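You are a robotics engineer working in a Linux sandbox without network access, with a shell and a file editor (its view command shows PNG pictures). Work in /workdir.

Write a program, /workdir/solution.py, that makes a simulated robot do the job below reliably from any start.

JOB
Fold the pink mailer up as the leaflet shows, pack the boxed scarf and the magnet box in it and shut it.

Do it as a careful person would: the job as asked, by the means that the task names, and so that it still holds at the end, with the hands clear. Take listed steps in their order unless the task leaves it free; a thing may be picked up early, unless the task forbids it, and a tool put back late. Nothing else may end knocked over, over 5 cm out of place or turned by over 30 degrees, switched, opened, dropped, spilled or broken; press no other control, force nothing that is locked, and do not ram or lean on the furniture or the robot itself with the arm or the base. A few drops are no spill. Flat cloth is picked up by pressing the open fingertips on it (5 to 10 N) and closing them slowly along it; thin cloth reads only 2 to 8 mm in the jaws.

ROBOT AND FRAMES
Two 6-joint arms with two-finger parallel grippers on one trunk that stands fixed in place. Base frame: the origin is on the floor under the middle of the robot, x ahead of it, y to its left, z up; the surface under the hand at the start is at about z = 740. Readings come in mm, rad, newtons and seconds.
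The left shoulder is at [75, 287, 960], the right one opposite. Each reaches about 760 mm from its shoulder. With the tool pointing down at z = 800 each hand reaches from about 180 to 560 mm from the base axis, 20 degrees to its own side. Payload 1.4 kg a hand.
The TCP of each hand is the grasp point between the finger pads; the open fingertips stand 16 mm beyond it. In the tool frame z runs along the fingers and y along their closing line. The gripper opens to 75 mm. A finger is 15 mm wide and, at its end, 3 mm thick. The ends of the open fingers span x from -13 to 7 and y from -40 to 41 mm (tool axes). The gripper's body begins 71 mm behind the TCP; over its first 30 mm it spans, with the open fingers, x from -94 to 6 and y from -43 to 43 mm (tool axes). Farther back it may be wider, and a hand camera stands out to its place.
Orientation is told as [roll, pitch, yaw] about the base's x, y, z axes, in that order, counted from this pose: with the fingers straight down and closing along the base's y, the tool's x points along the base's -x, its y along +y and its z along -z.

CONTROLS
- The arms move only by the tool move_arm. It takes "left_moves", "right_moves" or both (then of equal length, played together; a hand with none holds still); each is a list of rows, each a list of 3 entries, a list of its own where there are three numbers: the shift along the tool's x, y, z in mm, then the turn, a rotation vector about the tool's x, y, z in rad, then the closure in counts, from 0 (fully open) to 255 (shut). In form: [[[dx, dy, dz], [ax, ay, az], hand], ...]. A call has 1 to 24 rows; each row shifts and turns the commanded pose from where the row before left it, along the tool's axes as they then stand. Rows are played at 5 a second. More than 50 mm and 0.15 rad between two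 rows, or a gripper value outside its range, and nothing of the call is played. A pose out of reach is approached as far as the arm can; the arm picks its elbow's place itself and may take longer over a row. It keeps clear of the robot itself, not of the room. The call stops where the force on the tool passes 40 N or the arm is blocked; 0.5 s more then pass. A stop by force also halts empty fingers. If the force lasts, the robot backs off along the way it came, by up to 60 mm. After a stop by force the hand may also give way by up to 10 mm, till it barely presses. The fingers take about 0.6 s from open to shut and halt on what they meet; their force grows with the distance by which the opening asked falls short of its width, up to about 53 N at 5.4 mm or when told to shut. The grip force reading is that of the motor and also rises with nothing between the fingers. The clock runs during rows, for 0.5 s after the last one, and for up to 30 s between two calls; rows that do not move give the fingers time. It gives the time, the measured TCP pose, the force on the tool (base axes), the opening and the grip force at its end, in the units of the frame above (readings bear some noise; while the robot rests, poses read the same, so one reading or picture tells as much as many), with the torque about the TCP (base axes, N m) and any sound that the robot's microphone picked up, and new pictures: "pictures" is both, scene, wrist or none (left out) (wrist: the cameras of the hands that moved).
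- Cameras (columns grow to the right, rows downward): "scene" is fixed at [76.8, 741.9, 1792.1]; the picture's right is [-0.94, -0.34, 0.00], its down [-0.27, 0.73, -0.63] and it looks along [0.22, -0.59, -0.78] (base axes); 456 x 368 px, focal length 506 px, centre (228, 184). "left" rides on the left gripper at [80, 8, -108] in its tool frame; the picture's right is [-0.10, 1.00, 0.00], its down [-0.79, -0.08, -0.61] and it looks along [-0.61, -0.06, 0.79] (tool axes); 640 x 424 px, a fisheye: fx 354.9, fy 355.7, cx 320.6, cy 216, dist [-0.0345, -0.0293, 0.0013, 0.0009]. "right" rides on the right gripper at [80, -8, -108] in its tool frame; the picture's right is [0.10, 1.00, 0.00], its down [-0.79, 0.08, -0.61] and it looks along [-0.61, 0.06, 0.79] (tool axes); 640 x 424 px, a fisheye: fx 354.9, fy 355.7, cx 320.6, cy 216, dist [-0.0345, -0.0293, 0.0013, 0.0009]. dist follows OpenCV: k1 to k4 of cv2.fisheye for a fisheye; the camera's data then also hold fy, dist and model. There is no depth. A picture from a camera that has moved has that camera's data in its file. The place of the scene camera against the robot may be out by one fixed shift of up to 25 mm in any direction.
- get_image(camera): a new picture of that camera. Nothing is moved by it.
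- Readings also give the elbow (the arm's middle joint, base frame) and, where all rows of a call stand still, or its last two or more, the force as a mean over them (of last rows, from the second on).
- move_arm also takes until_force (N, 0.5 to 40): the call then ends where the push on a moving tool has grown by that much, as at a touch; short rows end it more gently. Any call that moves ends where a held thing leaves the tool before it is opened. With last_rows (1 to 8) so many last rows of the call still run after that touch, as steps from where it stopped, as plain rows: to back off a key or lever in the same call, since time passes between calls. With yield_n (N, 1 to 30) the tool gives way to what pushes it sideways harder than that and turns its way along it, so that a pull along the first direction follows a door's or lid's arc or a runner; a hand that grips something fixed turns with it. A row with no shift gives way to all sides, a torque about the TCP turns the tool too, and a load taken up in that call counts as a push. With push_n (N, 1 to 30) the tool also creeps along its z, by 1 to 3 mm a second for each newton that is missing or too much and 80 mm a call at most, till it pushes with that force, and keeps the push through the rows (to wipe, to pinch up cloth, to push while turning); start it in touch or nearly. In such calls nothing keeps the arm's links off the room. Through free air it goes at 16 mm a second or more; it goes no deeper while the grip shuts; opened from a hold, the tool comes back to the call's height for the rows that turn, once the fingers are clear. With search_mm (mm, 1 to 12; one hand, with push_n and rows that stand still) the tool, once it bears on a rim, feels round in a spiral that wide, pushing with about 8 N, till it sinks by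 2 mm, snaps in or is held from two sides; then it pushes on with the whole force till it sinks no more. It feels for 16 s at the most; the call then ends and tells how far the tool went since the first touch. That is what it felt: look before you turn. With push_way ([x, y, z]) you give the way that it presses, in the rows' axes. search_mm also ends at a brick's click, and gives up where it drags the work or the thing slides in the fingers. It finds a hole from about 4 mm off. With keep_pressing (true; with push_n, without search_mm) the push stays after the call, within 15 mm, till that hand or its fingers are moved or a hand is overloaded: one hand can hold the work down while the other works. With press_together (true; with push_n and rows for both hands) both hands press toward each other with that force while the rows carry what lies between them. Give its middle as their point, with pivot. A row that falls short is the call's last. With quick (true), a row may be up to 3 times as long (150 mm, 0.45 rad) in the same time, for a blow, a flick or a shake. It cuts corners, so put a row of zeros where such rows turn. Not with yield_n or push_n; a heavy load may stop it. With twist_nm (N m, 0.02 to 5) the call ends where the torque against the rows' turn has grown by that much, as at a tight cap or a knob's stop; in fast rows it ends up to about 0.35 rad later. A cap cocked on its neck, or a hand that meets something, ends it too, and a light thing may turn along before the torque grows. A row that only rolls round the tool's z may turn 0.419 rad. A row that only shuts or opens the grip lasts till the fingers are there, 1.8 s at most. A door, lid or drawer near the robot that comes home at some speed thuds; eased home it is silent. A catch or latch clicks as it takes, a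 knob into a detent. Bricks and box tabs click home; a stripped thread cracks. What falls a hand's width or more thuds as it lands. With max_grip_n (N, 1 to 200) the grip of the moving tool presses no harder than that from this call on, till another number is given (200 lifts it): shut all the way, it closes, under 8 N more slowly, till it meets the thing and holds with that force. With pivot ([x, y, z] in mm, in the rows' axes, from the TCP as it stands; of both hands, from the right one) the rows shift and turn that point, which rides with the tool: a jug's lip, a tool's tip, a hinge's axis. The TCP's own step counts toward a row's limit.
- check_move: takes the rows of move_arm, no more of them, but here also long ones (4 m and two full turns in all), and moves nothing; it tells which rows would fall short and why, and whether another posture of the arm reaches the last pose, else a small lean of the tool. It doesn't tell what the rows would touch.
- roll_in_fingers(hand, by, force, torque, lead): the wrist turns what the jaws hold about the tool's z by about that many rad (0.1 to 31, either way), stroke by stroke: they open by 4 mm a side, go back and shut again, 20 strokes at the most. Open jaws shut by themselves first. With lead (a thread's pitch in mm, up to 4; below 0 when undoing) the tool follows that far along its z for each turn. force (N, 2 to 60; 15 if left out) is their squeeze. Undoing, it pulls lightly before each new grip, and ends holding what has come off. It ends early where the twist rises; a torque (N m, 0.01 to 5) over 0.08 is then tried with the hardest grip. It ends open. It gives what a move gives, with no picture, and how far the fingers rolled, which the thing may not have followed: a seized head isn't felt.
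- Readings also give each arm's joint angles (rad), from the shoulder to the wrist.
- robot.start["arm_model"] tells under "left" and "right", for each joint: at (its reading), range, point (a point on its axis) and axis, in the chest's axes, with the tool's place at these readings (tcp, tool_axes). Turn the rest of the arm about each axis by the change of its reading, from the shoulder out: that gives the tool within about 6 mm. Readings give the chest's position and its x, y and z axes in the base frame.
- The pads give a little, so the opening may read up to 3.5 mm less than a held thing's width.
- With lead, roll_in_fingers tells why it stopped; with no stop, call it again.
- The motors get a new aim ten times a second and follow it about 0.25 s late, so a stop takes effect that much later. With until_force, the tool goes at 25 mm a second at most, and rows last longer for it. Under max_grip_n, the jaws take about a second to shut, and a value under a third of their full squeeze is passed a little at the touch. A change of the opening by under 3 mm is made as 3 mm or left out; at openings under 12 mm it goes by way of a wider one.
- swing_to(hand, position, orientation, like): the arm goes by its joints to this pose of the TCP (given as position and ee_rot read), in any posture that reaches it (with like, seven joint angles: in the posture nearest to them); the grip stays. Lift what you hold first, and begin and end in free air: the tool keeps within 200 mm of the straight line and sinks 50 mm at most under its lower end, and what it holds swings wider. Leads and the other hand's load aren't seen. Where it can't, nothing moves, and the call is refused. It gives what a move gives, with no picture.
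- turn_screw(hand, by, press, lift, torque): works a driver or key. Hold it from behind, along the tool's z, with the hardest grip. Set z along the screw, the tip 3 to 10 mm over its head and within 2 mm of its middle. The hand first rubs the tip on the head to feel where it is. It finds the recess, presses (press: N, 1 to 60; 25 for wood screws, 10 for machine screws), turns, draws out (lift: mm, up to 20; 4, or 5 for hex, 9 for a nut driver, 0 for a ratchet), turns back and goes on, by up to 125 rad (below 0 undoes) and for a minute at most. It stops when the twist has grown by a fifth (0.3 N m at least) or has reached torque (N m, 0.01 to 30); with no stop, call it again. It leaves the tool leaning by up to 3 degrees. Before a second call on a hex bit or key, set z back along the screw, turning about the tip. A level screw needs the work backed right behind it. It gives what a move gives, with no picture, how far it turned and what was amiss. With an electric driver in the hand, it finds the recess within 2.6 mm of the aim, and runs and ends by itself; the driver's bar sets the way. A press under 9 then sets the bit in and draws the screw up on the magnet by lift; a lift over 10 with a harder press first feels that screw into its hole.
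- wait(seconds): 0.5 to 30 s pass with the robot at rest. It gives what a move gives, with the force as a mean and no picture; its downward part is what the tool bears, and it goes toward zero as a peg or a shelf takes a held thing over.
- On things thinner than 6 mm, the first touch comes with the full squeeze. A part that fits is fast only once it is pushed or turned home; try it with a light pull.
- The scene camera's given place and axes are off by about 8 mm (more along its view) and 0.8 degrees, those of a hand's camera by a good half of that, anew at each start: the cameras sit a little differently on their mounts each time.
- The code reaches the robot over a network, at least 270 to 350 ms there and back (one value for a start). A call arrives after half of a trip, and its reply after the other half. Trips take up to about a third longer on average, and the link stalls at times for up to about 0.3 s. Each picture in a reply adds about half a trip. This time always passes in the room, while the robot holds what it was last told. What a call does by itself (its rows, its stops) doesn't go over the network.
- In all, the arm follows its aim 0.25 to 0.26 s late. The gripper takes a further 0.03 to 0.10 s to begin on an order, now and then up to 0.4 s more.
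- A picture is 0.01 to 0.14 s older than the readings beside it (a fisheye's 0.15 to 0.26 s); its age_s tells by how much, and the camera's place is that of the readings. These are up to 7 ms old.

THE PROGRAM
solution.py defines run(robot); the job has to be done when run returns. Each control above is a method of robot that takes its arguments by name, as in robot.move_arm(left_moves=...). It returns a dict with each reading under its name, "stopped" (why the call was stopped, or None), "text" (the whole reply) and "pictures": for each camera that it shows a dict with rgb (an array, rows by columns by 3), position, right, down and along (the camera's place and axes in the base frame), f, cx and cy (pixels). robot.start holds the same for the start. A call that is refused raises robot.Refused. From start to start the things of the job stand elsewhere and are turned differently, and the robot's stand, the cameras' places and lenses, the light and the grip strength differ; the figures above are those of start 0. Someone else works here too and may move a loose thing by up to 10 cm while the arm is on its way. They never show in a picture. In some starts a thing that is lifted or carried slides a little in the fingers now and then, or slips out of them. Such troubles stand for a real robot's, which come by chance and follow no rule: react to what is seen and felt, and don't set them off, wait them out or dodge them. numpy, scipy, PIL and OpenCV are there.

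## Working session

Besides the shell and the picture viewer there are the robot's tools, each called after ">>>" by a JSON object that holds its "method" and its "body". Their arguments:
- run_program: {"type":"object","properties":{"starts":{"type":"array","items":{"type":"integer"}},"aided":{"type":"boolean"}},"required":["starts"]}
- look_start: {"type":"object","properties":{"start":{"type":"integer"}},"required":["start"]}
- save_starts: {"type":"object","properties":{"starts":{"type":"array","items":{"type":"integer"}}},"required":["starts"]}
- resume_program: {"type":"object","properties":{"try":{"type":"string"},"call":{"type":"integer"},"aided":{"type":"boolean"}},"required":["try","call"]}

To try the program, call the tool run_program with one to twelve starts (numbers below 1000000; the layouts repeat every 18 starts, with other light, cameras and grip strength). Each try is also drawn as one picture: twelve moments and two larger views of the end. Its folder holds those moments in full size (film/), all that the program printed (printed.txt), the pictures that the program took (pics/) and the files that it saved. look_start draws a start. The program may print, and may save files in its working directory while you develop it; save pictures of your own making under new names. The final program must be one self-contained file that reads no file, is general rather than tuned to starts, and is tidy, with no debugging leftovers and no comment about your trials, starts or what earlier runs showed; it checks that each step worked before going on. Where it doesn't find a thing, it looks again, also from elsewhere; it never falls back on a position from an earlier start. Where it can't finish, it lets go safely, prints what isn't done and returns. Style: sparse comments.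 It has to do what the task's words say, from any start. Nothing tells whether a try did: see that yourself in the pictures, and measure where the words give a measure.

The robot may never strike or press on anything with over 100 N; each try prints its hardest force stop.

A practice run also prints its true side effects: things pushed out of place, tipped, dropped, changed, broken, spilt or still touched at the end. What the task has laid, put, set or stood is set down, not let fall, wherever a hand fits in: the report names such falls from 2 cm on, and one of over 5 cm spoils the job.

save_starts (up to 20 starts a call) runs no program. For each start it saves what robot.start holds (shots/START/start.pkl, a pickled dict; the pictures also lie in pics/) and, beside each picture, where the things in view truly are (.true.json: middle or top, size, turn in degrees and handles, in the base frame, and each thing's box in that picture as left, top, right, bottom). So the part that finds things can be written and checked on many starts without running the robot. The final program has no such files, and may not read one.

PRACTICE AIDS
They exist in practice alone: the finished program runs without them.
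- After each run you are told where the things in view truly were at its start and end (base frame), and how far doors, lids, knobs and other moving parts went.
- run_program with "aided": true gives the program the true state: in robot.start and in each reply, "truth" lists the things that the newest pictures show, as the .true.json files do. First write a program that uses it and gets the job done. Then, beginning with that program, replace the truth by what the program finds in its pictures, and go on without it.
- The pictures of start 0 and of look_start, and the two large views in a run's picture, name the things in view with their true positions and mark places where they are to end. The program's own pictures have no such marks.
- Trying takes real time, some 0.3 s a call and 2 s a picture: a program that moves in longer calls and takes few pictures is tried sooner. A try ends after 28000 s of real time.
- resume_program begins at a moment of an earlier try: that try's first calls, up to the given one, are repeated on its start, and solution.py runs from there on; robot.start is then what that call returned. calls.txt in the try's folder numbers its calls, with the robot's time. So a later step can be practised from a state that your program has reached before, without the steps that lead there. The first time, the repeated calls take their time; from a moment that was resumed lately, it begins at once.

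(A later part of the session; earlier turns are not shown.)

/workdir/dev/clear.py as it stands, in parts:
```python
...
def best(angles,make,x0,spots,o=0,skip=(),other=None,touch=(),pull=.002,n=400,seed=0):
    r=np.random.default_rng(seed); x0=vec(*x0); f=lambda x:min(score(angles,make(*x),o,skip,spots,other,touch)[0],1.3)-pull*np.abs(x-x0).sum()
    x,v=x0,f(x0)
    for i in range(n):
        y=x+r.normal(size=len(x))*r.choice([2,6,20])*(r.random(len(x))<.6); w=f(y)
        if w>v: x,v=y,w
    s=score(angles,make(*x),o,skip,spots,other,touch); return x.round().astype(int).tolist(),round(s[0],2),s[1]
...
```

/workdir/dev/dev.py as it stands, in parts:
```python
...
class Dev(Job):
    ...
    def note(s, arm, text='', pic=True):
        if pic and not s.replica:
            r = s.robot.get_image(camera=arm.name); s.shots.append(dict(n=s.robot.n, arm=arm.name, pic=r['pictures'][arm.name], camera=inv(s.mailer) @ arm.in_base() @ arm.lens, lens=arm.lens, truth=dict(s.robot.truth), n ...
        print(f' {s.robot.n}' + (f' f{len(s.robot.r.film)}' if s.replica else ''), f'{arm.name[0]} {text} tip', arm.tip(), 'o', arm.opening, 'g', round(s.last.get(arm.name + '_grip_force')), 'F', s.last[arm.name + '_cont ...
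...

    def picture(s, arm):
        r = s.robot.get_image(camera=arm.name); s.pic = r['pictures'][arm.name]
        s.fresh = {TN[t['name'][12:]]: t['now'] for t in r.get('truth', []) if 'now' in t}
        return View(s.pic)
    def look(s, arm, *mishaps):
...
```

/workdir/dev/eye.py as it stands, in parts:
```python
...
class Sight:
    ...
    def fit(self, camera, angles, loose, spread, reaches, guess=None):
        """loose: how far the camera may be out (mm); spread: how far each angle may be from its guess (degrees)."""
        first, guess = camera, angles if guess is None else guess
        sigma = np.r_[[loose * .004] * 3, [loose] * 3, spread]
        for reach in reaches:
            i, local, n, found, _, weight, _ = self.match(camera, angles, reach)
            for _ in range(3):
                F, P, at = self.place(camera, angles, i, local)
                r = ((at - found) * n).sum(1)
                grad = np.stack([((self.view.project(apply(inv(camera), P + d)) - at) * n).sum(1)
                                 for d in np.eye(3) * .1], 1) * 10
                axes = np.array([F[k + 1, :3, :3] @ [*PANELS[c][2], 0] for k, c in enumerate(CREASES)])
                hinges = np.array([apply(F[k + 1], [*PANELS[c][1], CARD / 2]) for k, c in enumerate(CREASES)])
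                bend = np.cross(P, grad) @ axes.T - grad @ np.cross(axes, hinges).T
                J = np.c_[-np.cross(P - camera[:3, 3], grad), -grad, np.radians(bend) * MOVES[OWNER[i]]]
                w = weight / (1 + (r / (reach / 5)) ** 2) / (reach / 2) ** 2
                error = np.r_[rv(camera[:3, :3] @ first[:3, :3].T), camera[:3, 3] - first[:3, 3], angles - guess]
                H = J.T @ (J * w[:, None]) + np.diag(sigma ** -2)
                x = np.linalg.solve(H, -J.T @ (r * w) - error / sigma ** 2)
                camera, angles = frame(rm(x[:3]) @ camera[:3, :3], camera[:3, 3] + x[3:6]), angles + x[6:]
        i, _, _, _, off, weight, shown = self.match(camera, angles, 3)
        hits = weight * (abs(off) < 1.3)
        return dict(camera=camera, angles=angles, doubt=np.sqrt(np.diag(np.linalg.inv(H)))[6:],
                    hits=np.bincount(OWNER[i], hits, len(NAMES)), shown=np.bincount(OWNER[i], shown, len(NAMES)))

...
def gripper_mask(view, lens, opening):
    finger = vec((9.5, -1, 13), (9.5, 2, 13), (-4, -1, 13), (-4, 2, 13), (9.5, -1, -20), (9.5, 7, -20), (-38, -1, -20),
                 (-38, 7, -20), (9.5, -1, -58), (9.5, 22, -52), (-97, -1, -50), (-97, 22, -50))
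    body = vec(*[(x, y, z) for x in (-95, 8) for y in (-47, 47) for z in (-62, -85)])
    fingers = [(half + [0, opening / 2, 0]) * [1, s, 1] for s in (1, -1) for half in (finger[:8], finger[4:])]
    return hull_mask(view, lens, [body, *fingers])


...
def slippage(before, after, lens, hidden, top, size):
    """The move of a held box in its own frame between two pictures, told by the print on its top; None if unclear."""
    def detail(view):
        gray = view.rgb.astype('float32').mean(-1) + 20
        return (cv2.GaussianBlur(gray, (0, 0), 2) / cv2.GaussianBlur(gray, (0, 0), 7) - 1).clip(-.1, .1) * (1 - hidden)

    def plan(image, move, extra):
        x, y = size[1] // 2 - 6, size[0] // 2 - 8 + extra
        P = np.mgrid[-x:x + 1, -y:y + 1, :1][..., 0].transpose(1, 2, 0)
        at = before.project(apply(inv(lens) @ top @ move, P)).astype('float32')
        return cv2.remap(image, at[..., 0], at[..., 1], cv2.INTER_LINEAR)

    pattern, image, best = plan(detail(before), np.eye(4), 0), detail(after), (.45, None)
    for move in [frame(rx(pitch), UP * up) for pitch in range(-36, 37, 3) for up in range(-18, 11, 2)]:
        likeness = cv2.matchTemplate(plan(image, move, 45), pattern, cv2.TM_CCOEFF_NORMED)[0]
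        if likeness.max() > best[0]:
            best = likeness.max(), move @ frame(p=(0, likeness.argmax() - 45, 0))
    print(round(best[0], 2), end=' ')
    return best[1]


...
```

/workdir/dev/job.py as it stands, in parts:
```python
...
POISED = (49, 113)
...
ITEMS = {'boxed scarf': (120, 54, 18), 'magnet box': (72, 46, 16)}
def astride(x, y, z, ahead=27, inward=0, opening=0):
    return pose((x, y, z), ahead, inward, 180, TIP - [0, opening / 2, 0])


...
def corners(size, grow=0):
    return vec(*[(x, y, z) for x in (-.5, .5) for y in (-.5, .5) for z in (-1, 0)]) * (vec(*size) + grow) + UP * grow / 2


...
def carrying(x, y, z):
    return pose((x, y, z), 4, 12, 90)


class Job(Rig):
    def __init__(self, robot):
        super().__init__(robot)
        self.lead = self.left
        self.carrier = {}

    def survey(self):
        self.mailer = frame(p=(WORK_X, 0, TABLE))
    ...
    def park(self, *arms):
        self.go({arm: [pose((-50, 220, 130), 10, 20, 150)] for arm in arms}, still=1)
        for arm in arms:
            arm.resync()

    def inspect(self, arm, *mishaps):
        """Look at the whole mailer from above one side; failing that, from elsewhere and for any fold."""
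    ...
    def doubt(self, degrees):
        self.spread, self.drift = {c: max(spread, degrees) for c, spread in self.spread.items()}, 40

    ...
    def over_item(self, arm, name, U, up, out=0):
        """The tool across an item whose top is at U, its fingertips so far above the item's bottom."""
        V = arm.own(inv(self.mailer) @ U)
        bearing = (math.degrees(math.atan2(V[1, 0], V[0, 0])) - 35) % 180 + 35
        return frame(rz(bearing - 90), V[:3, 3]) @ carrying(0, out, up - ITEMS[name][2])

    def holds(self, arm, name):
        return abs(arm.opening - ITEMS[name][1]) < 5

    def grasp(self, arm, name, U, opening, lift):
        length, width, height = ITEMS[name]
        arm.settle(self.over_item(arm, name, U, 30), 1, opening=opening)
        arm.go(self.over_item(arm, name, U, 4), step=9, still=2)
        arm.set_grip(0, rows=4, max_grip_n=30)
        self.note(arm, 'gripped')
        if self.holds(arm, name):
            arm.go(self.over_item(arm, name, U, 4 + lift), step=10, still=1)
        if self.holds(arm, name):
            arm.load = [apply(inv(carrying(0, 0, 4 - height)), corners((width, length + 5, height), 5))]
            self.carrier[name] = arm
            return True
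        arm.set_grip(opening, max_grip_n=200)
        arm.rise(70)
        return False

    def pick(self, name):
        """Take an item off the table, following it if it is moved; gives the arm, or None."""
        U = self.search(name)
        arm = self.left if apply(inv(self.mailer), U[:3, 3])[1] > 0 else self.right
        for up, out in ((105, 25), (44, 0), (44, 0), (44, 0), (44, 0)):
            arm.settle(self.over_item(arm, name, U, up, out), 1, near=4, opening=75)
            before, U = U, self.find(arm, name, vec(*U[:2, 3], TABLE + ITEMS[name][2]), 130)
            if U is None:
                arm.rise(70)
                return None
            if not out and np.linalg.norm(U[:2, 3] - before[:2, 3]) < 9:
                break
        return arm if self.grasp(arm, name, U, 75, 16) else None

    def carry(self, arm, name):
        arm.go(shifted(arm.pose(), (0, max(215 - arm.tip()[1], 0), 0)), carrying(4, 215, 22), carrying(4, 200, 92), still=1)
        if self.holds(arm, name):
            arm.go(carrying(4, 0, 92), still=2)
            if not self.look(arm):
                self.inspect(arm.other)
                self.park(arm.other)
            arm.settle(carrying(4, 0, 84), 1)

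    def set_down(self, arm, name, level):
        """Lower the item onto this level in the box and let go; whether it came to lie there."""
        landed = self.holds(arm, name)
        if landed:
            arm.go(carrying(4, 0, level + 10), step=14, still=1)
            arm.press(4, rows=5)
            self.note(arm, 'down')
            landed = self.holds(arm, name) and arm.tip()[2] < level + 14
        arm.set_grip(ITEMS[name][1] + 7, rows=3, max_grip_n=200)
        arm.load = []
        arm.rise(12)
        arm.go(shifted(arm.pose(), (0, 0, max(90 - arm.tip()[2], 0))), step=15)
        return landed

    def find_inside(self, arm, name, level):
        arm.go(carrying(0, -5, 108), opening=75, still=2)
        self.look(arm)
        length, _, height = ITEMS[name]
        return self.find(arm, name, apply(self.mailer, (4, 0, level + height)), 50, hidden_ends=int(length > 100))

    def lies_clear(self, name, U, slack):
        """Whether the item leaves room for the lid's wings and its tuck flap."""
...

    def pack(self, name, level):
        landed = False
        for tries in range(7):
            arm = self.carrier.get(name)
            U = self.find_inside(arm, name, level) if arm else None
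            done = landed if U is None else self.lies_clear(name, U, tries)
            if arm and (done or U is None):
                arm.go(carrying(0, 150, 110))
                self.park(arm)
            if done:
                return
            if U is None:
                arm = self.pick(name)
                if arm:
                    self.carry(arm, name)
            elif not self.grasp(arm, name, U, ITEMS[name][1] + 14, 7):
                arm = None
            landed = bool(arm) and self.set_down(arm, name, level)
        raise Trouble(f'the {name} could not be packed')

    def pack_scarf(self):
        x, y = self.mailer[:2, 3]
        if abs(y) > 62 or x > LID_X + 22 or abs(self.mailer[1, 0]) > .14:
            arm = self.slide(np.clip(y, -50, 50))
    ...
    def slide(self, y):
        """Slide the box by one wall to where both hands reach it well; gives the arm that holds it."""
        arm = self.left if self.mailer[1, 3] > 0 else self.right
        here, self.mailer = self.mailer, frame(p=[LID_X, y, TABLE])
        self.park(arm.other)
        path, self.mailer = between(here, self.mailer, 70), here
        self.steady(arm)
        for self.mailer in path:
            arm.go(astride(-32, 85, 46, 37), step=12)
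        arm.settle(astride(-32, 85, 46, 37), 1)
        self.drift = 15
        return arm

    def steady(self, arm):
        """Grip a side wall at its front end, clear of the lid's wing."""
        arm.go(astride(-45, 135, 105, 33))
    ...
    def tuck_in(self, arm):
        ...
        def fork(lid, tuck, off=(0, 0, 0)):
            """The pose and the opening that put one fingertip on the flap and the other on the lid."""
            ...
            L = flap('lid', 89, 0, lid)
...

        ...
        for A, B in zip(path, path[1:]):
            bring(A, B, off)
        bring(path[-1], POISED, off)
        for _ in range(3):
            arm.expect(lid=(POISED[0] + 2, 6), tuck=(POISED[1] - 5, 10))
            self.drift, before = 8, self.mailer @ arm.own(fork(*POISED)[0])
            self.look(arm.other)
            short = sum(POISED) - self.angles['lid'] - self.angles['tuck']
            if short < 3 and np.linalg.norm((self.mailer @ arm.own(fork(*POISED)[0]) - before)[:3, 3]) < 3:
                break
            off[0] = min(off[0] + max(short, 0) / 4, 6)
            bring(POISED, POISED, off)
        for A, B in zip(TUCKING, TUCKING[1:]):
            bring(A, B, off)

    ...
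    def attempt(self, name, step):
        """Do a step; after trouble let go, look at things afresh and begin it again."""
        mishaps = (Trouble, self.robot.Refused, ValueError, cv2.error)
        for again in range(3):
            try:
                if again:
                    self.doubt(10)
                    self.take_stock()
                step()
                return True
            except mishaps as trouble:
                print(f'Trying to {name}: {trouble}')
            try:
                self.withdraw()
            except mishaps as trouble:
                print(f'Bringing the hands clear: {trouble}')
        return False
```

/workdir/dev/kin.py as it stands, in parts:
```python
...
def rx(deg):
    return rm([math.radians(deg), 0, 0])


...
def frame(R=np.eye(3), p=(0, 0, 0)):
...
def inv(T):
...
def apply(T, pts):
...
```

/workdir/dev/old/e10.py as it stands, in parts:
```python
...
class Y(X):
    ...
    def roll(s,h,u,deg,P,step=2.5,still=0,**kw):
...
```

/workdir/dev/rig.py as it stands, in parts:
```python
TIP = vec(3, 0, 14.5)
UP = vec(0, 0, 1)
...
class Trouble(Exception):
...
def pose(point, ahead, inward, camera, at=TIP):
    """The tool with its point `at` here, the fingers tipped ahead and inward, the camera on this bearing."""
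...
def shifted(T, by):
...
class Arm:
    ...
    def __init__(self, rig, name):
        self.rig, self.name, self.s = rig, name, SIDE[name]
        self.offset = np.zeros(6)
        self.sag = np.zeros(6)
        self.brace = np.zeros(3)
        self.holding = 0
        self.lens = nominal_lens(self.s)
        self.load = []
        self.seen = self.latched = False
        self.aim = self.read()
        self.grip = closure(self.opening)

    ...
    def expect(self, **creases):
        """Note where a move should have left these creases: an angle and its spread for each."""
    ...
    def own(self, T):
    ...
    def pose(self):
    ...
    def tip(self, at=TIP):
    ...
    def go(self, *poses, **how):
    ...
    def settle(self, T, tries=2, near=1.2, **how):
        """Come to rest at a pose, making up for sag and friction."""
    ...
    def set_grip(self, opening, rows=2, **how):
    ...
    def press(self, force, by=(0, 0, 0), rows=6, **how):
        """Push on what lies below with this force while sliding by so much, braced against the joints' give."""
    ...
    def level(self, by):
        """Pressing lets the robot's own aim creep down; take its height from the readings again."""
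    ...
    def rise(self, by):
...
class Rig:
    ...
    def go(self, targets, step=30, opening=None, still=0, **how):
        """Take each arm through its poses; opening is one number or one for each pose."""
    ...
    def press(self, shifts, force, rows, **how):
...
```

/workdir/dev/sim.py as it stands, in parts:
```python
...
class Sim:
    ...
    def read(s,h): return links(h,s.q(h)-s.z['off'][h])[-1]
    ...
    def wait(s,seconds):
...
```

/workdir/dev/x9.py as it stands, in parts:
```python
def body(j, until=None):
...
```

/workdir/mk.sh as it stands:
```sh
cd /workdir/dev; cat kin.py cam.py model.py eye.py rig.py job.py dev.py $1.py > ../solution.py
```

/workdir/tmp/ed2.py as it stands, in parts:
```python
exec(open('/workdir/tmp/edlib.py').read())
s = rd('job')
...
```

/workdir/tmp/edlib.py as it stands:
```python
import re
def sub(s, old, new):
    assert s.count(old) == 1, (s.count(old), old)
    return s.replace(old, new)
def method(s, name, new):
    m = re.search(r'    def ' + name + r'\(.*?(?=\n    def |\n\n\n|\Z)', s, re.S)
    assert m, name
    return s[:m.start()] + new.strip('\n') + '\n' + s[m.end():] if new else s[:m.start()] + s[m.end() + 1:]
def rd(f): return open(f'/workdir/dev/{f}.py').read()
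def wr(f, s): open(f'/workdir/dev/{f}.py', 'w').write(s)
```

```bash
cd /workdir && python - <<'EOF'
exec(open('/workdir/tmp/edlib.py').read())
s=rd('eye')
s=sub(s,"    print(round(best[0], 2), end=' ')\n","")
s=sub(s,"told by the print on its top; None if unclear.","told by the print on its top.")
s=sub(s,"detail(after), (.45, None)","detail(after), (.4, np.eye(4))")
wr('eye',s)

s=rd('job')
s=sub(s,"        self.carrier = {}\n","        self.carrier = {}\n        self.gripped = None\n")
s=method(s,'grasp','''
    def grasp(self, arm, name, U, opening, lift):
        arm.settle(self.over_item(arm, name, U, 30), 1, opening=opening)
        arm.go(self.over_item(arm, name, U, 4), step=9, still=2)
        arm.set_grip(0, rows=4, max_grip_n=30)
        self.note(arm, 'gripped')
        if self.holds(arm, name):
            self.gripped = self.picture(arm)
            arm.go(self.over_item(arm, name, U, 4 + lift), step=10, still=1)
        if self.holds(arm, name):
            self.carrier[name] = arm
            self.mind_load(arm, name)
            return True
        arm.set_grip(opening, max_grip_n=200)
        arm.rise(70)
        return False

    def mind_load(self, arm, name):
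        """See how the item sits in the fingers; False if it is gone or has slid too far to be placed."""
        if not self.holds(arm, name):
            return False
        length, width, height = ITEMS[name]
        view, top = self.picture(arm), inv(pose((0, 0, 4 - height), 0, 12, 90))
        move = slippage(self.gripped, view, arm.lens, gripper_mask(view, arm.lens, arm.opening), top, ITEMS[name])
        arm.load = [apply(top @ move, corners((width, length + 5, height), 5))]
        arm.slip = top @ move @ inv(top)
        self.note(arm, f'load {move[:3, 3]} {move[2, 1]:.2f}', False)
        return abs(move[1, 3]) < 26 and abs(move[2, 1]) < .2
''')
s=method(s,'carry','''
    def carry(self, arm, name):
        """Bring the item over the box; False if it does not stay in the fingers well enough."""
        arm.go(shifted(arm.pose(), (0, max(215 - arm.tip()[1], 0), 0)), carrying(4, 215, 22), carrying(4, 200, 92), still=1)
        if not self.mind_load(arm, name):
            return False
        arm.go(*[carrying(4, y, 92) @ inv(arm.slip) for y in (190, 0)], still=2)
        if not self.mind_load(arm, name):
            return False
        if not self.look(arm):
            self.inspect(arm.other)
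            self.park(arm.other)
        arm.settle(carrying(4, 0, 84) @ inv(arm.slip), 1)
        return True
''')
s=method(s,'set_down','''
    def lower(self, arm, name, level):
        """Lower the item into the box; whether it came to bear on this level."""
        T = carrying(4, 0, level + 10) @ inv(arm.slip)
        arm.go(T, step=14, still=1)
        arm.press(4, rows=5)
        self.note(arm, 'down')
        return self.holds(arm, name) and arm.tip()[2] < apply(T, TIP)[2] + 4

    def put_back(self, arm):
        """Set the item down beside the box, to be taken afresh."""
        x, y, z = arm.tip()
        if z < 70:
            arm.rise(20)
        arm.go(carrying(x, y, 120), carrying(4, 235, 120), carrying(4, 235, 50), step=20, still=1)
        for _ in range(2):
            arm.press(7, rows=10)
        self.note(arm, 'put back')

    def release(self, arm, name):
        arm.set_grip(ITEMS[name][1] + 7, rows=3, max_grip_n=200)
        arm.load = []
        arm.rise(12)
        arm.go(shifted(arm.pose(), (0, 0, max(90 - arm.tip()[2], 0))), step=15)
''')
s=method(s,'pack','''
    def pack(self, name, level):
        landed = False
        for tries in range(7):
            arm = self.carrier.get(name)
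            U = self.find_inside(arm, name, level) if arm else None
            done = landed if U is None else self.lies_clear(name, U, tries)
            if arm and (done or U is None):
                arm.go(carrying(0, 150, 110))
                self.park(arm)
            if done:
                return
            if U is None:
                arm = self.pick(name)
            elif not self.grasp(arm, name, U, ITEMS[name][1] + 14, 7):
                arm = None
            landed = bool(arm) and (U is not None or self.carry(arm, name)) and self.lower(arm, name, level)
            if arm:
                if not landed and self.holds(arm, name):
                    self.put_back(arm)
                self.release(arm, name)
        raise Trouble(f'the {name} could not be packed')
''')
s=sub(s,"""        arm.settle(astride(-32, 85, 46, 37), 1)
        self.drift = 15
""","""        arm.settle(astride(-32, 85, 46, 37), 1)
        arm.set_grip(18, rows=4)
        arm.set_grip(0, rows=4)
        self.note(arm, 'slid', False)
        self.drift = 15
""")
s=sub(s,'''"""Slide the box by one wall to where both hands reach it well; gives the arm that holds it."""''','''"""Slide the box by one wall to where both hands reach it and let it settle flat; gives the arm that holds it."""''')
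s=sub(s,"""        for _ in range(3):
            arm.expect(lid=(POISED[0] + 2, 6)""","""        for again in range(3):
            arm.expect(lid=(POISED[0] + 2, 6)""")
s=sub(s,"""            if short < 3 and np.linalg.norm((self.mailer @ arm.own(fork(*POISED)[0]) - before)[:3, 3]) < 3:
""","""            if short < 3 and (again or np.linalg.norm((self.mailer @ arm.own(fork(*POISED)[0]) - before)[:3, 3]) < 3):
""")
s=sub(s,"""        for again in range(3):
            try:
                if again:
                    self.doubt(10)
""","""        offsets = [arm.offset for arm in self.arms]
        for again in range(3):
            try:
                if again:
                    self.left.offset, self.right.offset = offsets
                    self.doubt(10)
""")
wr('job',s)
s=rd('rig')
s=sub(s,"        self.load = []\n","        self.load, self.slip = [], np.eye(4)\n")
wr('rig',s)
EOF
cat dev/var.py; grep -n "def \|class " dev/sim.py; cat dev/rep.py
```

```text
# python dev/var.py script from until tags [override ...]: replica runs, two at a time; the last override's states are kept with SAVE=1
import sys,io,contextlib,os,re
os.environ['OMP_NUM_THREADS']=os.environ['OPENBLAS_NUM_THREADS']='1'
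exec(open('/workdir/dev/rep.py').read()); use(sys.argv[1])
CASES=dict(a=dict(at=(381,-130),mu=(.8,.45),mp=1.3,seed=0),b=dict(at=(481,20),mu=(.8,.45),mp=1.3,seed=1),c=dict(at=(331,-80),mu=(1.1,.45),mp=1.0,seed=2),d=dict(at=(381,70),mu=(.9,.35),mp=1.15,seed=3),
  e=dict(at=(431,-30),mu=(1.,.55),mp=1.4,seed=4),f=dict(at=(431,20),mu=(.8,.4),mp=1.1,seed=5),g=dict(at=(481,-80),mu=(1.,.45),mp=1.2,seed=6),h=dict(at=(431,-130),mu=(.9,.5),mp=1.2,seed=7))
frm,until,tags=sys.argv[2:5]; overs=sys.argv[5:] or ['']
def one(t):
    tag,over=t; buf=io.StringIO()
    with contextlib.redirect_stdout(buf):
        exec(over,globals()); np.set_printoptions(precision=1, suppress=True, linewidth=170)
        j=fresh(**CASES[tag]) if frm=='-' else resumed(pickle.load(open(f'/workdir/tmp/st_{tag}_{frm}.pkl','rb')))
        if 'PRE' in globals(): PRE(j)
        try: body(j,until)
        except Trouble as e: print('=== TROUBLE',e,[f.name for f in traceback.extract_tb(e.__traceback__)][3:],brief(j.robot.truth)); print('   hits',' '.join(f'{k}={v[0]:.0f}@{v[1]}' for k, v in j.robot.r.hits.items()))
        except Exception: print('=== '+traceback.format_exc(limit=-3))
    if over==overs[-1]:
        if os.environ.get('SAVE','1')=='1':
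            for z in j.states: pickle.dump(z,open(f'/workdir/tmp/st_{tag}_{z["done"]}.pkl','wb'))
        pickle.dump((j.robot.r.dump(),j.robot.r.film),open(f'/workdir/tmp/film_{tag}.pkl','wb'))
    open(f'/workdir/tmp/{tag}.txt','w').write(buf.getvalue())
    keep=os.environ.get('SHOW','===|hits|!')
    return '\n'.join(tag+' '+l[:int(os.environ.get('W',230))] for l in buf.getvalue().split('\n') if re.search(keep,l) and l.strip()!='hits')
import multiprocessing as mp
with mp.get_context('fork').Pool(2,maxtasksperchild=1) as P:
    jobs=[(t,o) for o in overs for t in tags]
    for (t,o),r in zip(jobs,P.imap(one,jobs,1)):
        if t==tags[0] and o: print('##',o[:150])
        print(r,flush=True)
9:def S(v,k=1e-3): return ' '.join('%.6g'%(x*k) for x in np.ravel(v))
10:def finger_hulls(s):
16:def build(M,items,mu):
18:    def mesh(P,**kw):
21:    def panel(name):
28:    def arm(h):
61:def q2m(h,q): s=SIDE[h]; return vec(-s*q[0],q[1],q[2]-math.pi/2,q[3],s*(q[4]-math.pi/2),-s*q[5])
62:def m2q(h,m): s=SIDE[h]; return vec(-s*m[0],m[1],m[2]+math.pi/2,m[3],s*m[4]+math.pi/2,-s*m[5])
63:def jacob(h,q):
68:class Sim:
69:    class Refused(Exception): pass
71:    def __init__(s,at=(431,20),seed=0,mp=.5,mu=(1.2,.45),off=1.5,yaw=0):
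83:    def dump(s): return pickle.dumps((s.args,s.d.qpos.copy(),s.d.ctrl.copy(),s.d.eq_active.copy(),s.d.time,s.z))
85:    def load(b):
87:    def aim(s,h,T,g):
92:    def q(s,h): a=s.adr[h]; return m2q(h,s.d.qpos[a:a+6])
93:    def read(s,h): return links(h,s.q(h)-s.z['off'][h])[-1]
94:    def force(s,h):
96:    def touch(s,h):
98:    def angles(s): return dict(zip(CREASES,np.degrees(s.d.qpos[s.ca])))
99:    def body(s,n): b=s.d.body(n); return frame(b.xmat.reshape(3,3).copy(),b.xpos*1e3)
100:    def tick(s):
121:    def gap(s):
126:    def reply(s,stopped=None,text=''):
134:    def get_image(s,camera): s.wait(.5); return s.reply()
135:    def hold(s):
138:    def wait(s,seconds):
141:    def move_arm(s,left_moves=None,right_moves=None,pictures='none',push_n=None,push_way=(0,0,1),keep_pressing=False,max_grip_n=None,until_force=None):
174:    def shapes(s):
185:    def draw(s,az,el,qpos=None,size=330,span=420,at=(0,0,70),skip=('slab','leaflet')):
203:    def sheet(s,frames,views=((0,30),(-90,10)),out='/workdir/tmp/a.png',cols=5,**kw):
# exec this to run the program's parts in the replica
exec(open('/workdir/dev/sim.py').read())
_N=NAMES
for _f in ('eye','rig','job','dev'): exec(compile(open(f'/workdir/dev/{_f}.py').read(),_f,'exec'))
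def use(f): exec(compile(open(f'/workdir/dev/{f}.py').read(),f,'exec'),globals())
def fresh(**kw):
    s=Sim(**kw); return Dev(s)
def resumed(z):
    j=Dev(Sim.load(z['sim'])); j.restore(z); return j
def preset(j,rest=None,**a):
    s=j.robot.r
    for n,v in a.items():
        k=CREASES.index(n); s.d.qpos[s.ca[k]]=math.radians(v); s.z['rest'][k]=u=v if rest is None else rest; s.z['mx'][k]=10+.8*abs(u)
    s.wait(.5)
```

```bash
cd /workdir && python - <<'EOF'
exec(open('/workdir/tmp/edlib.py').read())
s=rd('job')
s=sub(s,"""        x, y, z = arm.tip()
        if z < 70:
            arm.rise(20)
        arm.go(carrying(x, y, 120), carrying(4, 235, 120), carrying(4, 235, 50), step=20, still=1)
""","""        x, y, _ = arm.tip()
        if y < 170:
            arm.rise(12)
            arm.go(carrying(x, y, 120), carrying(4, 215, 120), step=20)
        arm.go(carrying(4, 235, 50), step=20, still=1)
""")
wr('job',s)
s=rd('dev')
s=sub(s,"""    def picture(s, arm):
""","""    def mind_load(s, arm, name):
        if s.replica:
            global slippage, gripper_mask
            if 'SLIP' in globals(): SLIP(s, arm, name)
            s.last = s.robot.wait(seconds=.5); sim = s.robot.sim; h = ITEMS[name][2]; top = inv(pose((0, 0, 4 - h), 0, 12, 90))
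            V = inv(top) @ inv(sim['hand'][arm.name]) @ sim['items'][name]; p = apply(V, UP * h / 2); n = V[:3, 2]
            move = frame(rx(math.degrees(math.atan2(-n[1], n[2]))), p * [0, 1, 1])
            slippage = lambda *a: move; gripper_mask = lambda *a: 0
        return super().mind_load(arm, name)
    def picture(s, arm):
        if s.replica: return None
""")
wr('dev',s)
EOF
sed -n 68,90p dev/sim.py | cut -c1-260; sed -n 126,133p dev/sim.py | cut -c1-300; ls tmp/st_*; cat dev/f2.sh
```

```text
class Sim:
    class Refused(Exception): pass
    rev=45
    def __init__(s,at=(431,20),seed=0,mp=.5,mu=(1.2,.45),off=1.5,yaw=0):
        s.args=dict(at=at,seed=seed,mp=mp,mu=mu,off=off,yaw=yaw)
        s.rng=r=np.random.default_rng(seed); M=frame(rz(yaw),[*at,740]); at=vec(*at)
        s.items={'boxed scarf':(at+[r.uniform(25,80),r.uniform(325,370)],r.uniform(-118,-60),(120,54,18),'.5 .6 .9'),'magnet box':(at+[r.uniform(27,70),-320],r.uniform(-110,-70),(72,46,16),'.9 .85 .7')}
        s.m=m=build(M,s.items,mu); s.d=d=mujoco.MjData(m)
        s.adr={h:m.joint(h+'0').qposadr[0] for h in SIDE}
        s.cj=[m.joint(n).id for n in CREASES]; s.ca=m.jnt_qposadr[s.cj]
        s.Mp=mp*1e-3*np.array([LEN[n.rstrip('LR')] for n in CREASES])*r.uniform(.96,1.04,16)
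        s.z=z=dict(mx=np.zeros(16),rest=np.zeros(16),off={h:np.radians(r.normal(size=6)*off) for h in SIDE},cmd={},g={h:0 for h in SIDE},keep={},lim={h:200 for h in SIDE})
        for h,p in (('left',[262,75,1008]),('right',[285,-174,1007])):
            z['cmd'][h]=frame(R0,p); a=s.adr[h]; d.qpos[a:a+6]=q2m(h,joints(h,z['cmd'][h])[0]+z['off'][h]); d.qpos[a+6:a+8]=.0375; s.aim(h,z['cmd'][h],0)
        s.hits={}; s.film=[]; s.sound=[]; s.tick(); s.start=s.reply(); s.calls=0
    def dump(s): return pickle.dumps((s.args,s.d.qpos.copy(),s.d.ctrl.copy(),s.d.eq_active.copy(),s.d.time,s.z))
    @staticmethod
    def load(b):
        a,qp,ct,eq,t,z=pickle.loads(b); a['mu']=globals().get('MU',a['mu']); s=Sim(**a); s.d.qpos[:]=qp; s.d.ctrl[:]=ct; s.d.eq_active[:len(eq)]=eq; s.d.time=t; s.z=z; s.d.qvel[:]=0; s.tick(); s.start=s.reply(); return s
    def aim(s,h,T,g):
        q,sl=joints(h,T); i=0 if h=='left' else 1
        s.d.ctrl[6*i:6*i+6]=q2m(h,np.clip(q,LIMITS[:,0],LIMITS[:,1])+s.z['off'][h])
        now=s.d.qpos[s.adr[h]+6]; want=.0375*(1-g/255)-(.003 if g>=255 else 0); c=s.d.ctrl[12+i]
    def reply(s,stopped=None,text=''):
        r=dict(clock=s.d.time,stopped=stopped,text=text+''.join('\nheard: '+x for x in s.sound),pictures={}); s.sound=[]
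        for h in SIDE:
            T=s.read(h); F=s.force(h); i=0 if h=='left' else 1
            r.update({h+'_position':T[:3,3].round(1).tolist(),h+'_ee_rot':Rot.from_matrix(T[:3,:3]@R0).as_euler('xyz').round(3).tolist(),h+'_contact_force':F[:3].round(1).tolist(),h+'_wrist_torque':F[3:].round(2).tolist(),
                h+'_opening':round(max(0,s.d.qpos[s.adr[h]+6]*2e3),1),h+'_grip_force':abs(s.d.actuator_force[12+i])/2})
        r['sim']=dict(M=s.body('floor'),ang=s.angles(),hand={h:s.body(h) for h in SIDE},items={n:s.body(n) for n in s.items})
        return r
tmp/st_a_first_ears.pkl
tmp/st_a_first_side.pkl
tmp/st_a_fold_flaps.pkl
tmp/st_a_pack_magnets.pkl
tmp/st_a_pack_scarf.pkl
tmp/st_a_s_b90.pkl
tmp/st_a_s_back.pkl
tmp/st_a_s_bear.pkl
tmp/st_a_s_blift.pkl
tmp/st_a_s_bover.pkl
tmp/st_a_s_bwedge.pkl
tmp/st_a_s_centre.pkl
tmp/st_a_s_crease.pkl
tmp/st_a_s_ears1.pkl
tmp/st_a_s_ears2.pkl
tmp/st_a_s_f90.pkl
tmp/st_a_s_fear.pkl
tmp/st_a_s_flift.pkl
tmp/st_a_s_fover.pkl
tmp/st_a_s_front.pkl
tmp/st_a_s_in.pkl
tmp/st_a_s_lower.pkl
tmp/st_a_s_nudge.pkl
tmp/st_a_s_pack.pkl
tmp/st_a_s_seat.pkl
tmp/st_a_s_shut.pkl
tmp/st_a_s_side.pkl
tmp/st_a_s_side1.pkl
tmp/st_a_s_side2.pkl
tmp/st_a_s_slide.pkl
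tmp/st_a_s_square.pkl
tmp/st_a_s_survey.pkl
tmp/st_a_s_tuck.pkl
tmp/st_a_s_wing.pkl
tmp/st_a_s_wing1.pkl
tmp/st_a_s_wing2.pkl
tmp/st_a_s_wings.pkl
tmp/st_a_second_side.pkl
tmp/st_a_shut.pkl
tmp/st_b_s_back.pkl
tmp/st_b_s_centre.pkl
tmp/st_b_s_crease.pkl
tmp/st_b_s_ears1.pkl
tmp/st_b_s_ears2.pkl
tmp/st_b_s_fear.pkl
tmp/st_b_s_flift.pkl
tmp/st_b_s_fover.pkl
tmp/st_b_s_front.pkl
tmp/st_b_s_in.pkl
tmp/st_b_s_lower.pkl
tmp/st_b_s_nudge.pkl
tmp/st_b_s_pack.pkl
tmp/st_b_s_seat.pkl
tmp/st_b_s_shut.pkl
tmp/st_b_s_side1.pkl
tmp/st_b_s_side2.pkl
tmp/st_b_s_square.pkl
tmp/st_b_s_survey.pkl
tmp/st_b_s_tuck.pkl
tmp/st_b_s_wings.pkl
tmp/st_c_first_ears.pkl
tmp/st_c_first_side.pkl
tmp/st_c_fold_flaps.pkl
tmp/st_c_pack_magnets.pkl
tmp/st_c_pack_scarf.pkl
tmp/st_c_s_back.pkl
tmp/st_c_s_centre.pkl
tmp/st_c_s_crease.pkl
tmp/st_c_s_ears1.pkl
tmp/st_c_s_ears2.pkl
tmp/st_c_s_fover.pkl
tmp/st_c_s_front.pkl
tmp/st_c_s_in.pkl
tmp/st_c_s_lower.pkl
tmp/st_c_s_nudge.pkl
tmp/st_c_s_pack.pkl
tmp/st_c_s_seat.pkl
tmp/st_c_s_shut.pkl
tmp/st_c_s_side1.pkl
tmp/st_c_s_side2.pkl
tmp/st_c_s_square.pkl
tmp/st_c_s_survey.pkl
tmp/st_c_s_tuck.pkl
tmp/st_c_s_wing1.pkl
tmp/st_c_s_wing2.pkl
tmp/st_c_s_wings.pkl
tmp/st_c_second_side.pkl
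tmp/st_c_shut.pkl
tmp/st_d_s_back.pkl
tmp/st_d_s_centre.pkl
tmp/st_d_s_crease.pkl
tmp/st_d_s_ears1.pkl
tmp/st_d_s_ears2.pkl
tmp/st_d_s_fover.pkl
tmp/st_d_s_front.pkl
tmp/st_d_s_in.pkl
tmp/st_d_s_lower.pkl
tmp/st_d_s_nudge.pkl
tmp/st_d_s_pack.pkl
tmp/st_d_s_seat.pkl
tmp/st_d_s_shut.pkl
tmp/st_d_s_side1.pkl
tmp/st_d_s_side2.pkl
tmp/st_d_s_square.pkl
tmp/st_d_s_survey.pkl
tmp/st_d_s_tuck.pkl
tmp/st_d_s_wings.pkl
tmp/st_g14_s_bear.pkl
tmp/st_g14_s_blift.pkl
tmp/st_g30_s_bear.pkl
tmp/st_g30_s_blift.pkl
sed 's/\(outer\|top\|inner\|fear\|bear\)[LR]-\?[0-9\/]* *//g; s/front\(89\|90\) //; s/back\(89\|90\) //; s/ tilt 0//; s/ moved \[[^]]*\]//; s/  */ /g; s/\[ /[/g; s/wing/w/g; s/tuck\([0-9-]\)/t\1/g; s/[^ ]*=[0-2]@[0-9]* *//g; s/, /,/g'
```

```bash
cd /workdir && cat > tmp/slip.py <<'EOF'
COUNT=[0]
def SLIP(j,arm,name):
    COUNT[0]+=1
    if COUNT[0] in PLAN:
        dy,dz,pitch=PLAN[COUNT[0]]; r=j.robot.r; b=r.m.body(name); a=r.m.jnt_qposadr[b.jntadr[0]]
        T=r.body(name); H=r.body(arm.name)@inv(pose((0,0,0),0,12,90)); H=frame(H[:3,:3],T[:3,3])
        U=H@frame(rx(pitch),(0,dy,dz))@inv(H)@T
        if LATE: j.late=(a,H,dy,dz,pitch); return
        r.d.qpos[a:a+3]=U[:3,3]/1e3; r.d.qpos[a+3:a+7]=np.roll(Rot.from_matrix(U[:3,:3]).as_quat(),1)
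LATE=False
EOF
time SAVE=0 SHOW='===|hits|!|Trying|load|down|put back|find' W=200 python dev/var.py x9 second_side pack_magnets ac "MU=(.5,.45);exec(open('/workdir/tmp/slip.py').read());PLAN={2:(21,-8,3),6:(-15,-5,-6)}" "MU=(.5,.45);exec(open('/workdir/tmp/slip.py').read());PLAN={3:(33,-5,0),8:(5,-3,20)}" | sh dev/f2.sh | sed 's/ F \[[^]]*\]//; s/ w[LR].*lid/ lid/'
```

```text
## MU=(.5,.45);exec(open('/workdir/tmp/slip.py').read());PLAN={2:(21,-8,3),6:(-15,-5,-6)}
a 291 l find boxed scarf [46.7 259.2 18.2] 64 true [48.1 259. 9. ] 64
a 293 l find boxed scarf [47.1 259.6 18.1] 64 true [48.1 259. 9. ] 64
a 296 l find boxed scarf [47.3 259.8 17.8] 64 true [48.1 259. 9. ] 64
a 302 f123 l load [0. 0.8 -0. ] -0.01 tip [47.1 259.5 15.3] o 54.7 g 31 lid-18 wL-29 
a 304 f132 l load [0. 21.3 -8.2] 0.04 tip [5.5 199.9 87.4] o 54.2 g 28 lid-18 wL-29 i
a 306 f143 l load [0. 21.4 -8.5] 0.02 tip [7.1 -23.5 98.8] o 54.2 g 31 lid-18 wL-29 
a 311 f161 l down tip [2.1 -19.7 16.7] o 54.2 g 31 lid-18 wL-29 M [395. -52.] 0
a 317 l find boxed scarf [3.3 1.2 20.5] 90 true [2.4 1.5 11.9] 90
a === pack_scarf call 320 t 503 lid-18 wL-29 
a hits r_f0:=30@28 r_f0:=26@34 l_f0:boxed scarf=30@116
a 322 r find magnet box [9.3 -398.3 16.7] 102 true [11. -397.8 8. ] 102
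a 325 r find magnet box [9.3 -398.8 15.4] 102 true [11. -397.8 8. ] 102
a 328 r find magnet box [9.4 -398.9 15.2] 102 true [11. -397.8 8. ] 102
a 333 f240 r load [-0. 0.2 -0.1] -0.06 tip [9.7 399. 14.7] o 46.3 g 31 lid-18 wL-29 
a 335 f252 r load [-0. 0.2 -0.1] -0.05 tip [5.2 198.1 88.3] o 46.2 g 31 lid-18 wL-29 
a 337 f262 r load [-0. -13.9 -5.2] -0.15 tip [2.4 -5.5 90.1] o 46.2 g 30 lid-18 wL-29 
a 342 f278 r down tip [1.2 15.3 33.3] o 46.1 g 31 lid-18 wL-29 M [395. -52.] 0 til
a 348 r find magnet box [2.2 -1.5 36.3] 90 true [1.9 -0.8 28.8] 90
a === pack_magnets call 351 t 542 lid-18 wL-29 
a hits r_f0:magnet box=21@233
c 297 l find boxed scarf [-13.7 307.3 17.3] 106 true [-13.6 308.9 9. ] 107
c 299 l find boxed scarf [-12.5 307.8 17.9] 106 true [-13.6 308.9 9. ] 107
c 301 l find boxed scarf [-11.7 308.4 17.8] 106 true [-13.6 308.9 9. ] 107
c 307 f107 l load [0. 0.4 -0.2] -0.01 tip [-12.1 308.2 16.6] o 54.7 g 31 lid-18 wL-29 
c 309 f116 l load [0. 21. -8.4] 0.04 tip [5.3 199.9 87.7] o 54.2 g 27 lid-18 wL-29 i
c 311 f127 l load [0. 21. -8.7] 0.02 tip [4.8 -23.8 99. ] o 54.2 g 31 lid-18 wL-29 
c 316 f145 l down tip [1.7 -19.5 16.9] o 54.2 g 31 lid-18 wL-29 M [394. -50.] 2
c 322 l find boxed scarf [3. 0.9 20.5] 90 true [2.1 1.2 11.9] 89
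c === pack_scarf call 325 t 507 lid-18 wL-29 
c hits r_f0:=35@29 r_f0:=29@26 l_f0:boxed scarf=31@100
c 327 r find magnet box [-42.8 -348.3 15.6] 93 true [-44.3 -348.8 8. ] 92
c 330 r find magnet box [-42.5 -348.3 15.7] 93 true [-44.3 -348.8 8. ] 92
c 332 r find magnet box [-42.6 -348.5 15.6] 93 true [-44.3 -348.8 8. ] 92
c 338 f224 r load [-0. -1.7 0.1] -0.01 tip [-43.1 350.1 15.9] o 46.5 g 31 lid-18 wL-29 
c 340 f234 r load [-0. -1.7 -0.1] 0.00 tip [3.4 196.1 87.9] o 46.3 g 31 lid-18 wL-29 
c 342 f244 r load [-0. -15.9 -5.3] -0.08 tip [0.6 -4.4 90. ] o 46.2 g 30 lid-18 wL-29 
c 347 f260 r down tip [0.8 16.6 32.2] o 46.2 g 31 lid-18 wL-29 M [394. -50.] 2 til
c 353 r find magnet box [1.6 -1.1 36.3] 90 true [1.4 -0.5 28.9] 90
c === pack_magnets call 356 t 546 lid-19 wL-29 
c hits r_f0:magnet box=26@217
## MU=(.5,.45);exec(open('/workdir/tmp/slip.py').read());PLAN={3:(33,-5,0),8:(5,-3,20)}
a 291 l find boxed scarf [46.7 259.2 18.2] 64 true [48.1 259. 9. ] 64
a 293 l find boxed scarf [47.1 259.6 18.1] 64 true [48.1 259. 9. ] 64
a 296 l find boxed scarf [47.3 259.8 17.8] 64 true [48.1 259. 9. ] 64
a 302 f123 l load [0. 0.8 -0. ] -0.01 tip [47.1 259.5 15.3] o 54.7 g 31 lid-18 wL-29 
a 304 f132 l load [0. 0.8 -0.1] -0.01 tip [5.5 199.9 87.4] o 54.5 g 31 lid-18 wL-29 
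a 306 f142 l load [0. 33.9 -5.5] -0.03 tip [7.5 -2.3 89.8] o 54.3 g 30 lid-18 wL-29 i
a 311 f182 l put back tip [4.8 234.5 10. ] o 54.2 g 31 lid-18 wL-29 M [395. -5
a 317 l find boxed scarf NONE true [5.5 267.5 9. ] 90
a 321 l find boxed scarf [5.2 268.4 18.8] 90 true [5.5 267.5 9. ] 90
a 323 l find boxed scarf [5.3 268.3 18.3] 90 true [5.5 267.5 9. ] 90
a 325 l find boxed scarf [5.3 268.3 18.2] 90 true [5.5 267.5 9. ] 90
a 331 f267 l load [0. 0.8 -0.5] -0.01 tip [4.9 267.5 16.6] o 54.7 g 31 lid-18 wL-29 
a 333 f274 l load [0. 0.9 -0.6] -0.01 tip [4.8 197.8 87.5] o 54.5 g 31 lid-18 wL-29 
a 335 f284 l load [0. 0.8 -0.7] -0.01 tip [6.6 -3.8 90.9] o 54.4 g 31 lid-18 wL-29 i
a 340 f302 l down tip [3.9 -0.5 8.7] o 54.2 g 31 lid-18 wL-29 M [395. -52.] 0 ti
a 346 l find boxed scarf [4.2 -0.6 20.8] 90 true [3.3 0.4 11.9] 90
a === pack_scarf call 349 t 546 lid-18 wL-29 
a hits r_f0:=30@28 r_f0:=26@34 l_f0:boxed scarf=32@260
a 351 r find magnet box [7.3 -397.1 16.7] 102 true [11. -397.8 8. ] 102
a 354 r find magnet box [7.4 -397.6 15.4] 102 true [11. -397.8 8. ] 102
a 357 r find magnet box [7.4 -397.7 15.2] 102 true [11. -397.8 8. ] 102
a 362 f382 r load [-0. -0. 0.] -0.05 tip [7.9 397.9 14.7] o 46.3 g 31 lid-18 wL-29 inn
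a 364 f393 r load [-0. 2.2 -3.3] 0.30 tip [5.1 198.1 88.2] o 46.2 g 31 lid-18 wL-29 
a 367 f417 r put back tip [3.4 235.4 8.1] o 46.2 g 31 lid-18 wL-29 M [395. -5
a 373 r find magnet box NONE true [7.2 -240.6 8. ] 90
a 377 r find magnet box [9.6 -246.1 17.8] 90 true [7.2 -240.6 8. ] 90
a 380 r find magnet box [9.2 -244.6 15.9] 90 true [7.2 -240.6 8. ] 90
a 382 r find magnet box [8.8 -244. 15.5] 90 true [7.2 -240.6 8. ] 90
a 388 f504 r load [-0. 0.8 -0.1] 0.01 tip [8.8 243.2 15.5] o 46.5 g 31 lid-18 wL-29 
a 390 f510 r load [-0. 0.8 -0.1] 0.02 tip [4.9 198.3 88.4] o 46.3 g 31 lid-18 wL-29 
a 392 f520 r load [-0. 0.7 -0.2] 0.03 tip [3.6 -5.1 90.4] o 46.2 g 31 lid-18 wL-29 inn
a 397 f536 r down tip [4. -1.7 26.5] o 46.2 g 31 lid-18 wL-29 M [395. -52.] 0 til
a 403 r find magnet box [3.2 0.6 37.1] 90 true [3.3 0.6 28.9] 90
a === pack_magnets call 406 t 622 lid-18 wL-29 
a hits r_f0:magnet box=30@375
c 297 l find boxed scarf [-13.7 307.3 17.3] 106 true [-13.6 308.9 9. ] 107
c 299 l find boxed scarf [-12.5 307.8 17.9] 106 true [-13.6 308.9 9. ] 107
c 301 l find boxed scarf [-11.7 308.4 17.8] 106 true [-13.6 308.9 9. ] 107
c 307 f107 l load [0. 0.4 -0.2] -0.01 tip [-12.1 308.2 16.6] o 54.7 g 31 lid-18 wL-29 
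c 309 f116 l load [0. 0.4 -0.3] -0.01 tip [5.3 199.9 87.7] o 54.6 g 31 lid-18 wL-29 
c 311 f126 l load [0. 33.5 -5.7] -0.02 tip [5.4 -2.8 90. ] o 54.3 g 30 lid-18 wL-29 in
c 316 f166 l put back tip [3.1 236.1 10.4] o 54.2 g 31 lid-18 wL-29 M [394. -5
c 322 l find boxed scarf NONE true [0.5 269.6 9. ] 92
c 326 l find boxed scarf [-6.5 269.4 18.3] 92 true [0.5 269.6 9. ] 92
c 329 l find boxed scarf [-5.2 269.5 18.2] 92 true [0.5 269.6 9. ] 92
c 331 l find boxed scarf [-4.9 269.8 18.1] 92 true [0.5 269.6 9. ] 92
c 337 f253 l load [0. 1.7 0. ] -0.00 tip [-5.5 268.3 16.3] o 54.6 g 31 lid-18 wL-29 in
c 339 f260 l load [0. 1.7 -0.1] -0.01 tip [4.8 198. 87.4] o 54.5 g 31 lid-18 wL-29 
c 341 f270 l load [0. 1.7 -0.1] -0.01 tip [5.7 -4.7 89.9] o 54.3 g 31 lid-18 wL-29 i
c 346 f288 l down tip [3.9 -1.5 8.2] o 54.2 g 31 lid-18 wL-29 M [394. -50.] 2 ti
c 352 l find boxed scarf [4.3 -0.5 20.8] 90 true [3.4 0.3 11.9] 90
c === pack_scarf call 355 t 552 lid-18 wL-29 
c hits r_f0:=35@29 r_f0:=29@26 l_f0:boxed scarf=31@126 l_f0:floor=3@291
c 357 r find magnet box [-41.5 -347.8 15.7] 94 true [-44.3 -348.8 8. ] 92
c 360 r find magnet box [-41.3 -348. 15.7] 94 true [-44.3 -348.8 8. ] 92
c 362 r find magnet box [-41.3 -348.1 15.6] 94 true [-44.3 -348.8 8. ] 92
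c 368 f368 r load [-0. -1.6 0. ] -0.01 tip [-41.8 349.6 16. ] o 46.5 g 31 lid-19 wL-29 
c 370 f378 r load [-0. 0.7 -3.6] 0.34 tip [3.4 196. 88. ] o 46.3 g 30 lid-19 wL-29 
c 373 f402 r put back tip [3.5 235.3 8.1] o 46.2 g 31 lid-19 wL-29 M [394. -
c 379 r find magnet box NONE true [3.2 -239.8 8. ] 88
c 383 r find magnet box [4. -243.6 16.4] 88 true [3.2 -239.8 8. ] 88
c 386 r find magnet box [3.6 -242.4 15.5] 88 true [3.2 -239.8 8. ] 88
c 388 r find magnet box [3.1 -242.2 15.5] 88 true [3.2 -239.8 8. ] 88
c 394 f487 r load [-0. 1. 0.4] 0.01 tip [3.2 241.2 15.3] o 46.5 g 31 lid-19 wL-29 
c 396 f493 r load [-0. 0.9 0.2] 0.02 tip [4.7 198.2 88.6] o 46.4 g 31 lid-19 wL-29 
c 398 f503 r load [-0. 0.8 0.1] 0.04 tip [2.2 -6.4 90.1] o 46.2 g 31 lid-19 wL-29 inn
c 403 f519 r down tip [5. -1.7 26.7] o 46.2 g 31 lid-19 wL-29 M [394. -50.] 2 til
c 409 r find magnet box [4.4 0.5 37.1] 89 true [4.5 0.4 28.9] 89
c === pack_magnets call 412 t 627 lid-19 wL-29 
c hits r_f0:magnet box=31@379
real	0m31.797s
user	1m1.902s
sys	0m0.139s
```

```bash
cd /workdir && python - <<'EOF'
exec(open('/workdir/tmp/edlib.py').read())
s=rd('job')
s=sub(s,"    def put_back(self, arm):","    def put_back(self, arm, name):")
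s=sub(s,"        self.note(arm, 'put back')\n","        self.note(arm, 'put back')\n        del self.carrier[name]\n")
s=sub(s,"self.put_back(arm)\n","self.put_back(arm, name)\n")
wr('job',s)
EOF
time SAVE=0 SHOW='===|hits|!|Trying|slid|put back' W=200 python dev/var.py x9 second_side shut ac "MU=(.5,.45);exec(open('/workdir/tmp/slip.py').read());PLAN={3:(33,-5,0),8:(5,-3,20)}" | sh dev/f2.sh | sed 's/ F \[[^]]*\]//'; sh mk.sh x9; python -c "import solution"
```

```text
## MU=(.5,.45);exec(open('/workdir/tmp/slip.py').read());PLAN={3:(33,-5,0),8:(5,-3,20)}
a 283 f50 r slid tip [-32.1 84.9 45.7] o 9.8 g 53 lid-18 wL-29 M [395. -52.] 0 
a 311 f182 l put back tip [4.8 234.5 10. ] o 54.2 g 31 lid-18 wL-29 M [395. -5
a === pack_scarf call 344 t 540 lid-18 wL-29 
a hits r_f0:=30@28 r_f0:=26@34 l_f0:boxed scarf=31@143
a 362 f398 r put back tip [3.5 235.4 8. ] o 46.2 g 31 lid-18 wL-29 M [395. -5
a === pack_magnets call 396 t 610 lid-18 wL-29 
a hits r_f0:magnet box=31@359
a 409 f574 r slid tip [-32.1 84.9 45.7] o 9.8 g 53 lid-18 wL-29 M [394. -4.] 0
a === fold_flaps call 476 t 745 lid-9 t53 wL96 wR93
a hits r_f0:=39@676 r_f0:=27@556 l_f0:wL=21@609 l_f0:lid=3@680 l_f2:tuck=5@684 GAP w2-w2=9@727 l_f0:=48@853 l_f0:=30@804 r_f0:wR=10@856 r_
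a === shut call 523 t 812 lid93 t86 wL95 wR93
a hits l_f0:=20@996 l_f0:=26@1068 GAP w2-fing-1_2=25@1041 GAP w2-fing1_2=37@1026 r_f0:tuck=7@1105 GAP rail-fing-1_1=31@1065 GAP rail-fing-1_2=8@1106 r_f0:lid=14@1105
c 289 f44 r slid tip [-35.3 84. 44.8] o 9.8 g 53 lid-18 wL-29 M [395. -50.] 2 
c 316 f166 l put back tip [3.1 236.1 10.4] o 54.2 g 31 lid-18 wL-29 M [394. -5
c === pack_scarf call 350 t 546 lid-18 wL-29 
c hits r_f0:=35@29 r_f0:=29@26 l_f0:boxed scarf=31@126 l_f0:floor=3@273
c 368 f384 r put back tip [3.5 235.4 8. ] o 46.2 g 31 lid-19 wL-29 M [394. -
c === pack_magnets call 402 t 615 lid-19 wL-29 
c hits r_f0:magnet box=31@360 r_f0:table=11@444 r_f0:boxed scarf=4@488
c 415 f557 r slid tip [-31.8 85.3 45.4] o 9.8 g 53 lid-19 wL-29 M [394. -3.] 2
c === fold_flaps call 483 t 752 lid-8 t53 wL97 wR96
c hits r_f0:=37@589 r_f0:=27@671 l_f0:wL=20@592 GAP w2-w2=24@711 l_f0:=41@838 l_f0:=32@781 r_f0:wR=8@780 r_f0:lid=4@840 r_
c === shut call 528 t 815 lid93 t85 wL97 wR96
c hits l_f0:=27@1011 GAP w2-fing-1_2=20@1024 GAP w2-fing1_2=38@1006 r_f0:tuck=5@1051 GAP rail-fing-1_1=30@1043 l_f0:=31@1040 GAP rail-fing-1_2=6@1084 r_f0:lid=13@1105
real	1m7.978s
user	2m10.129s
sys	0m0.115s
```

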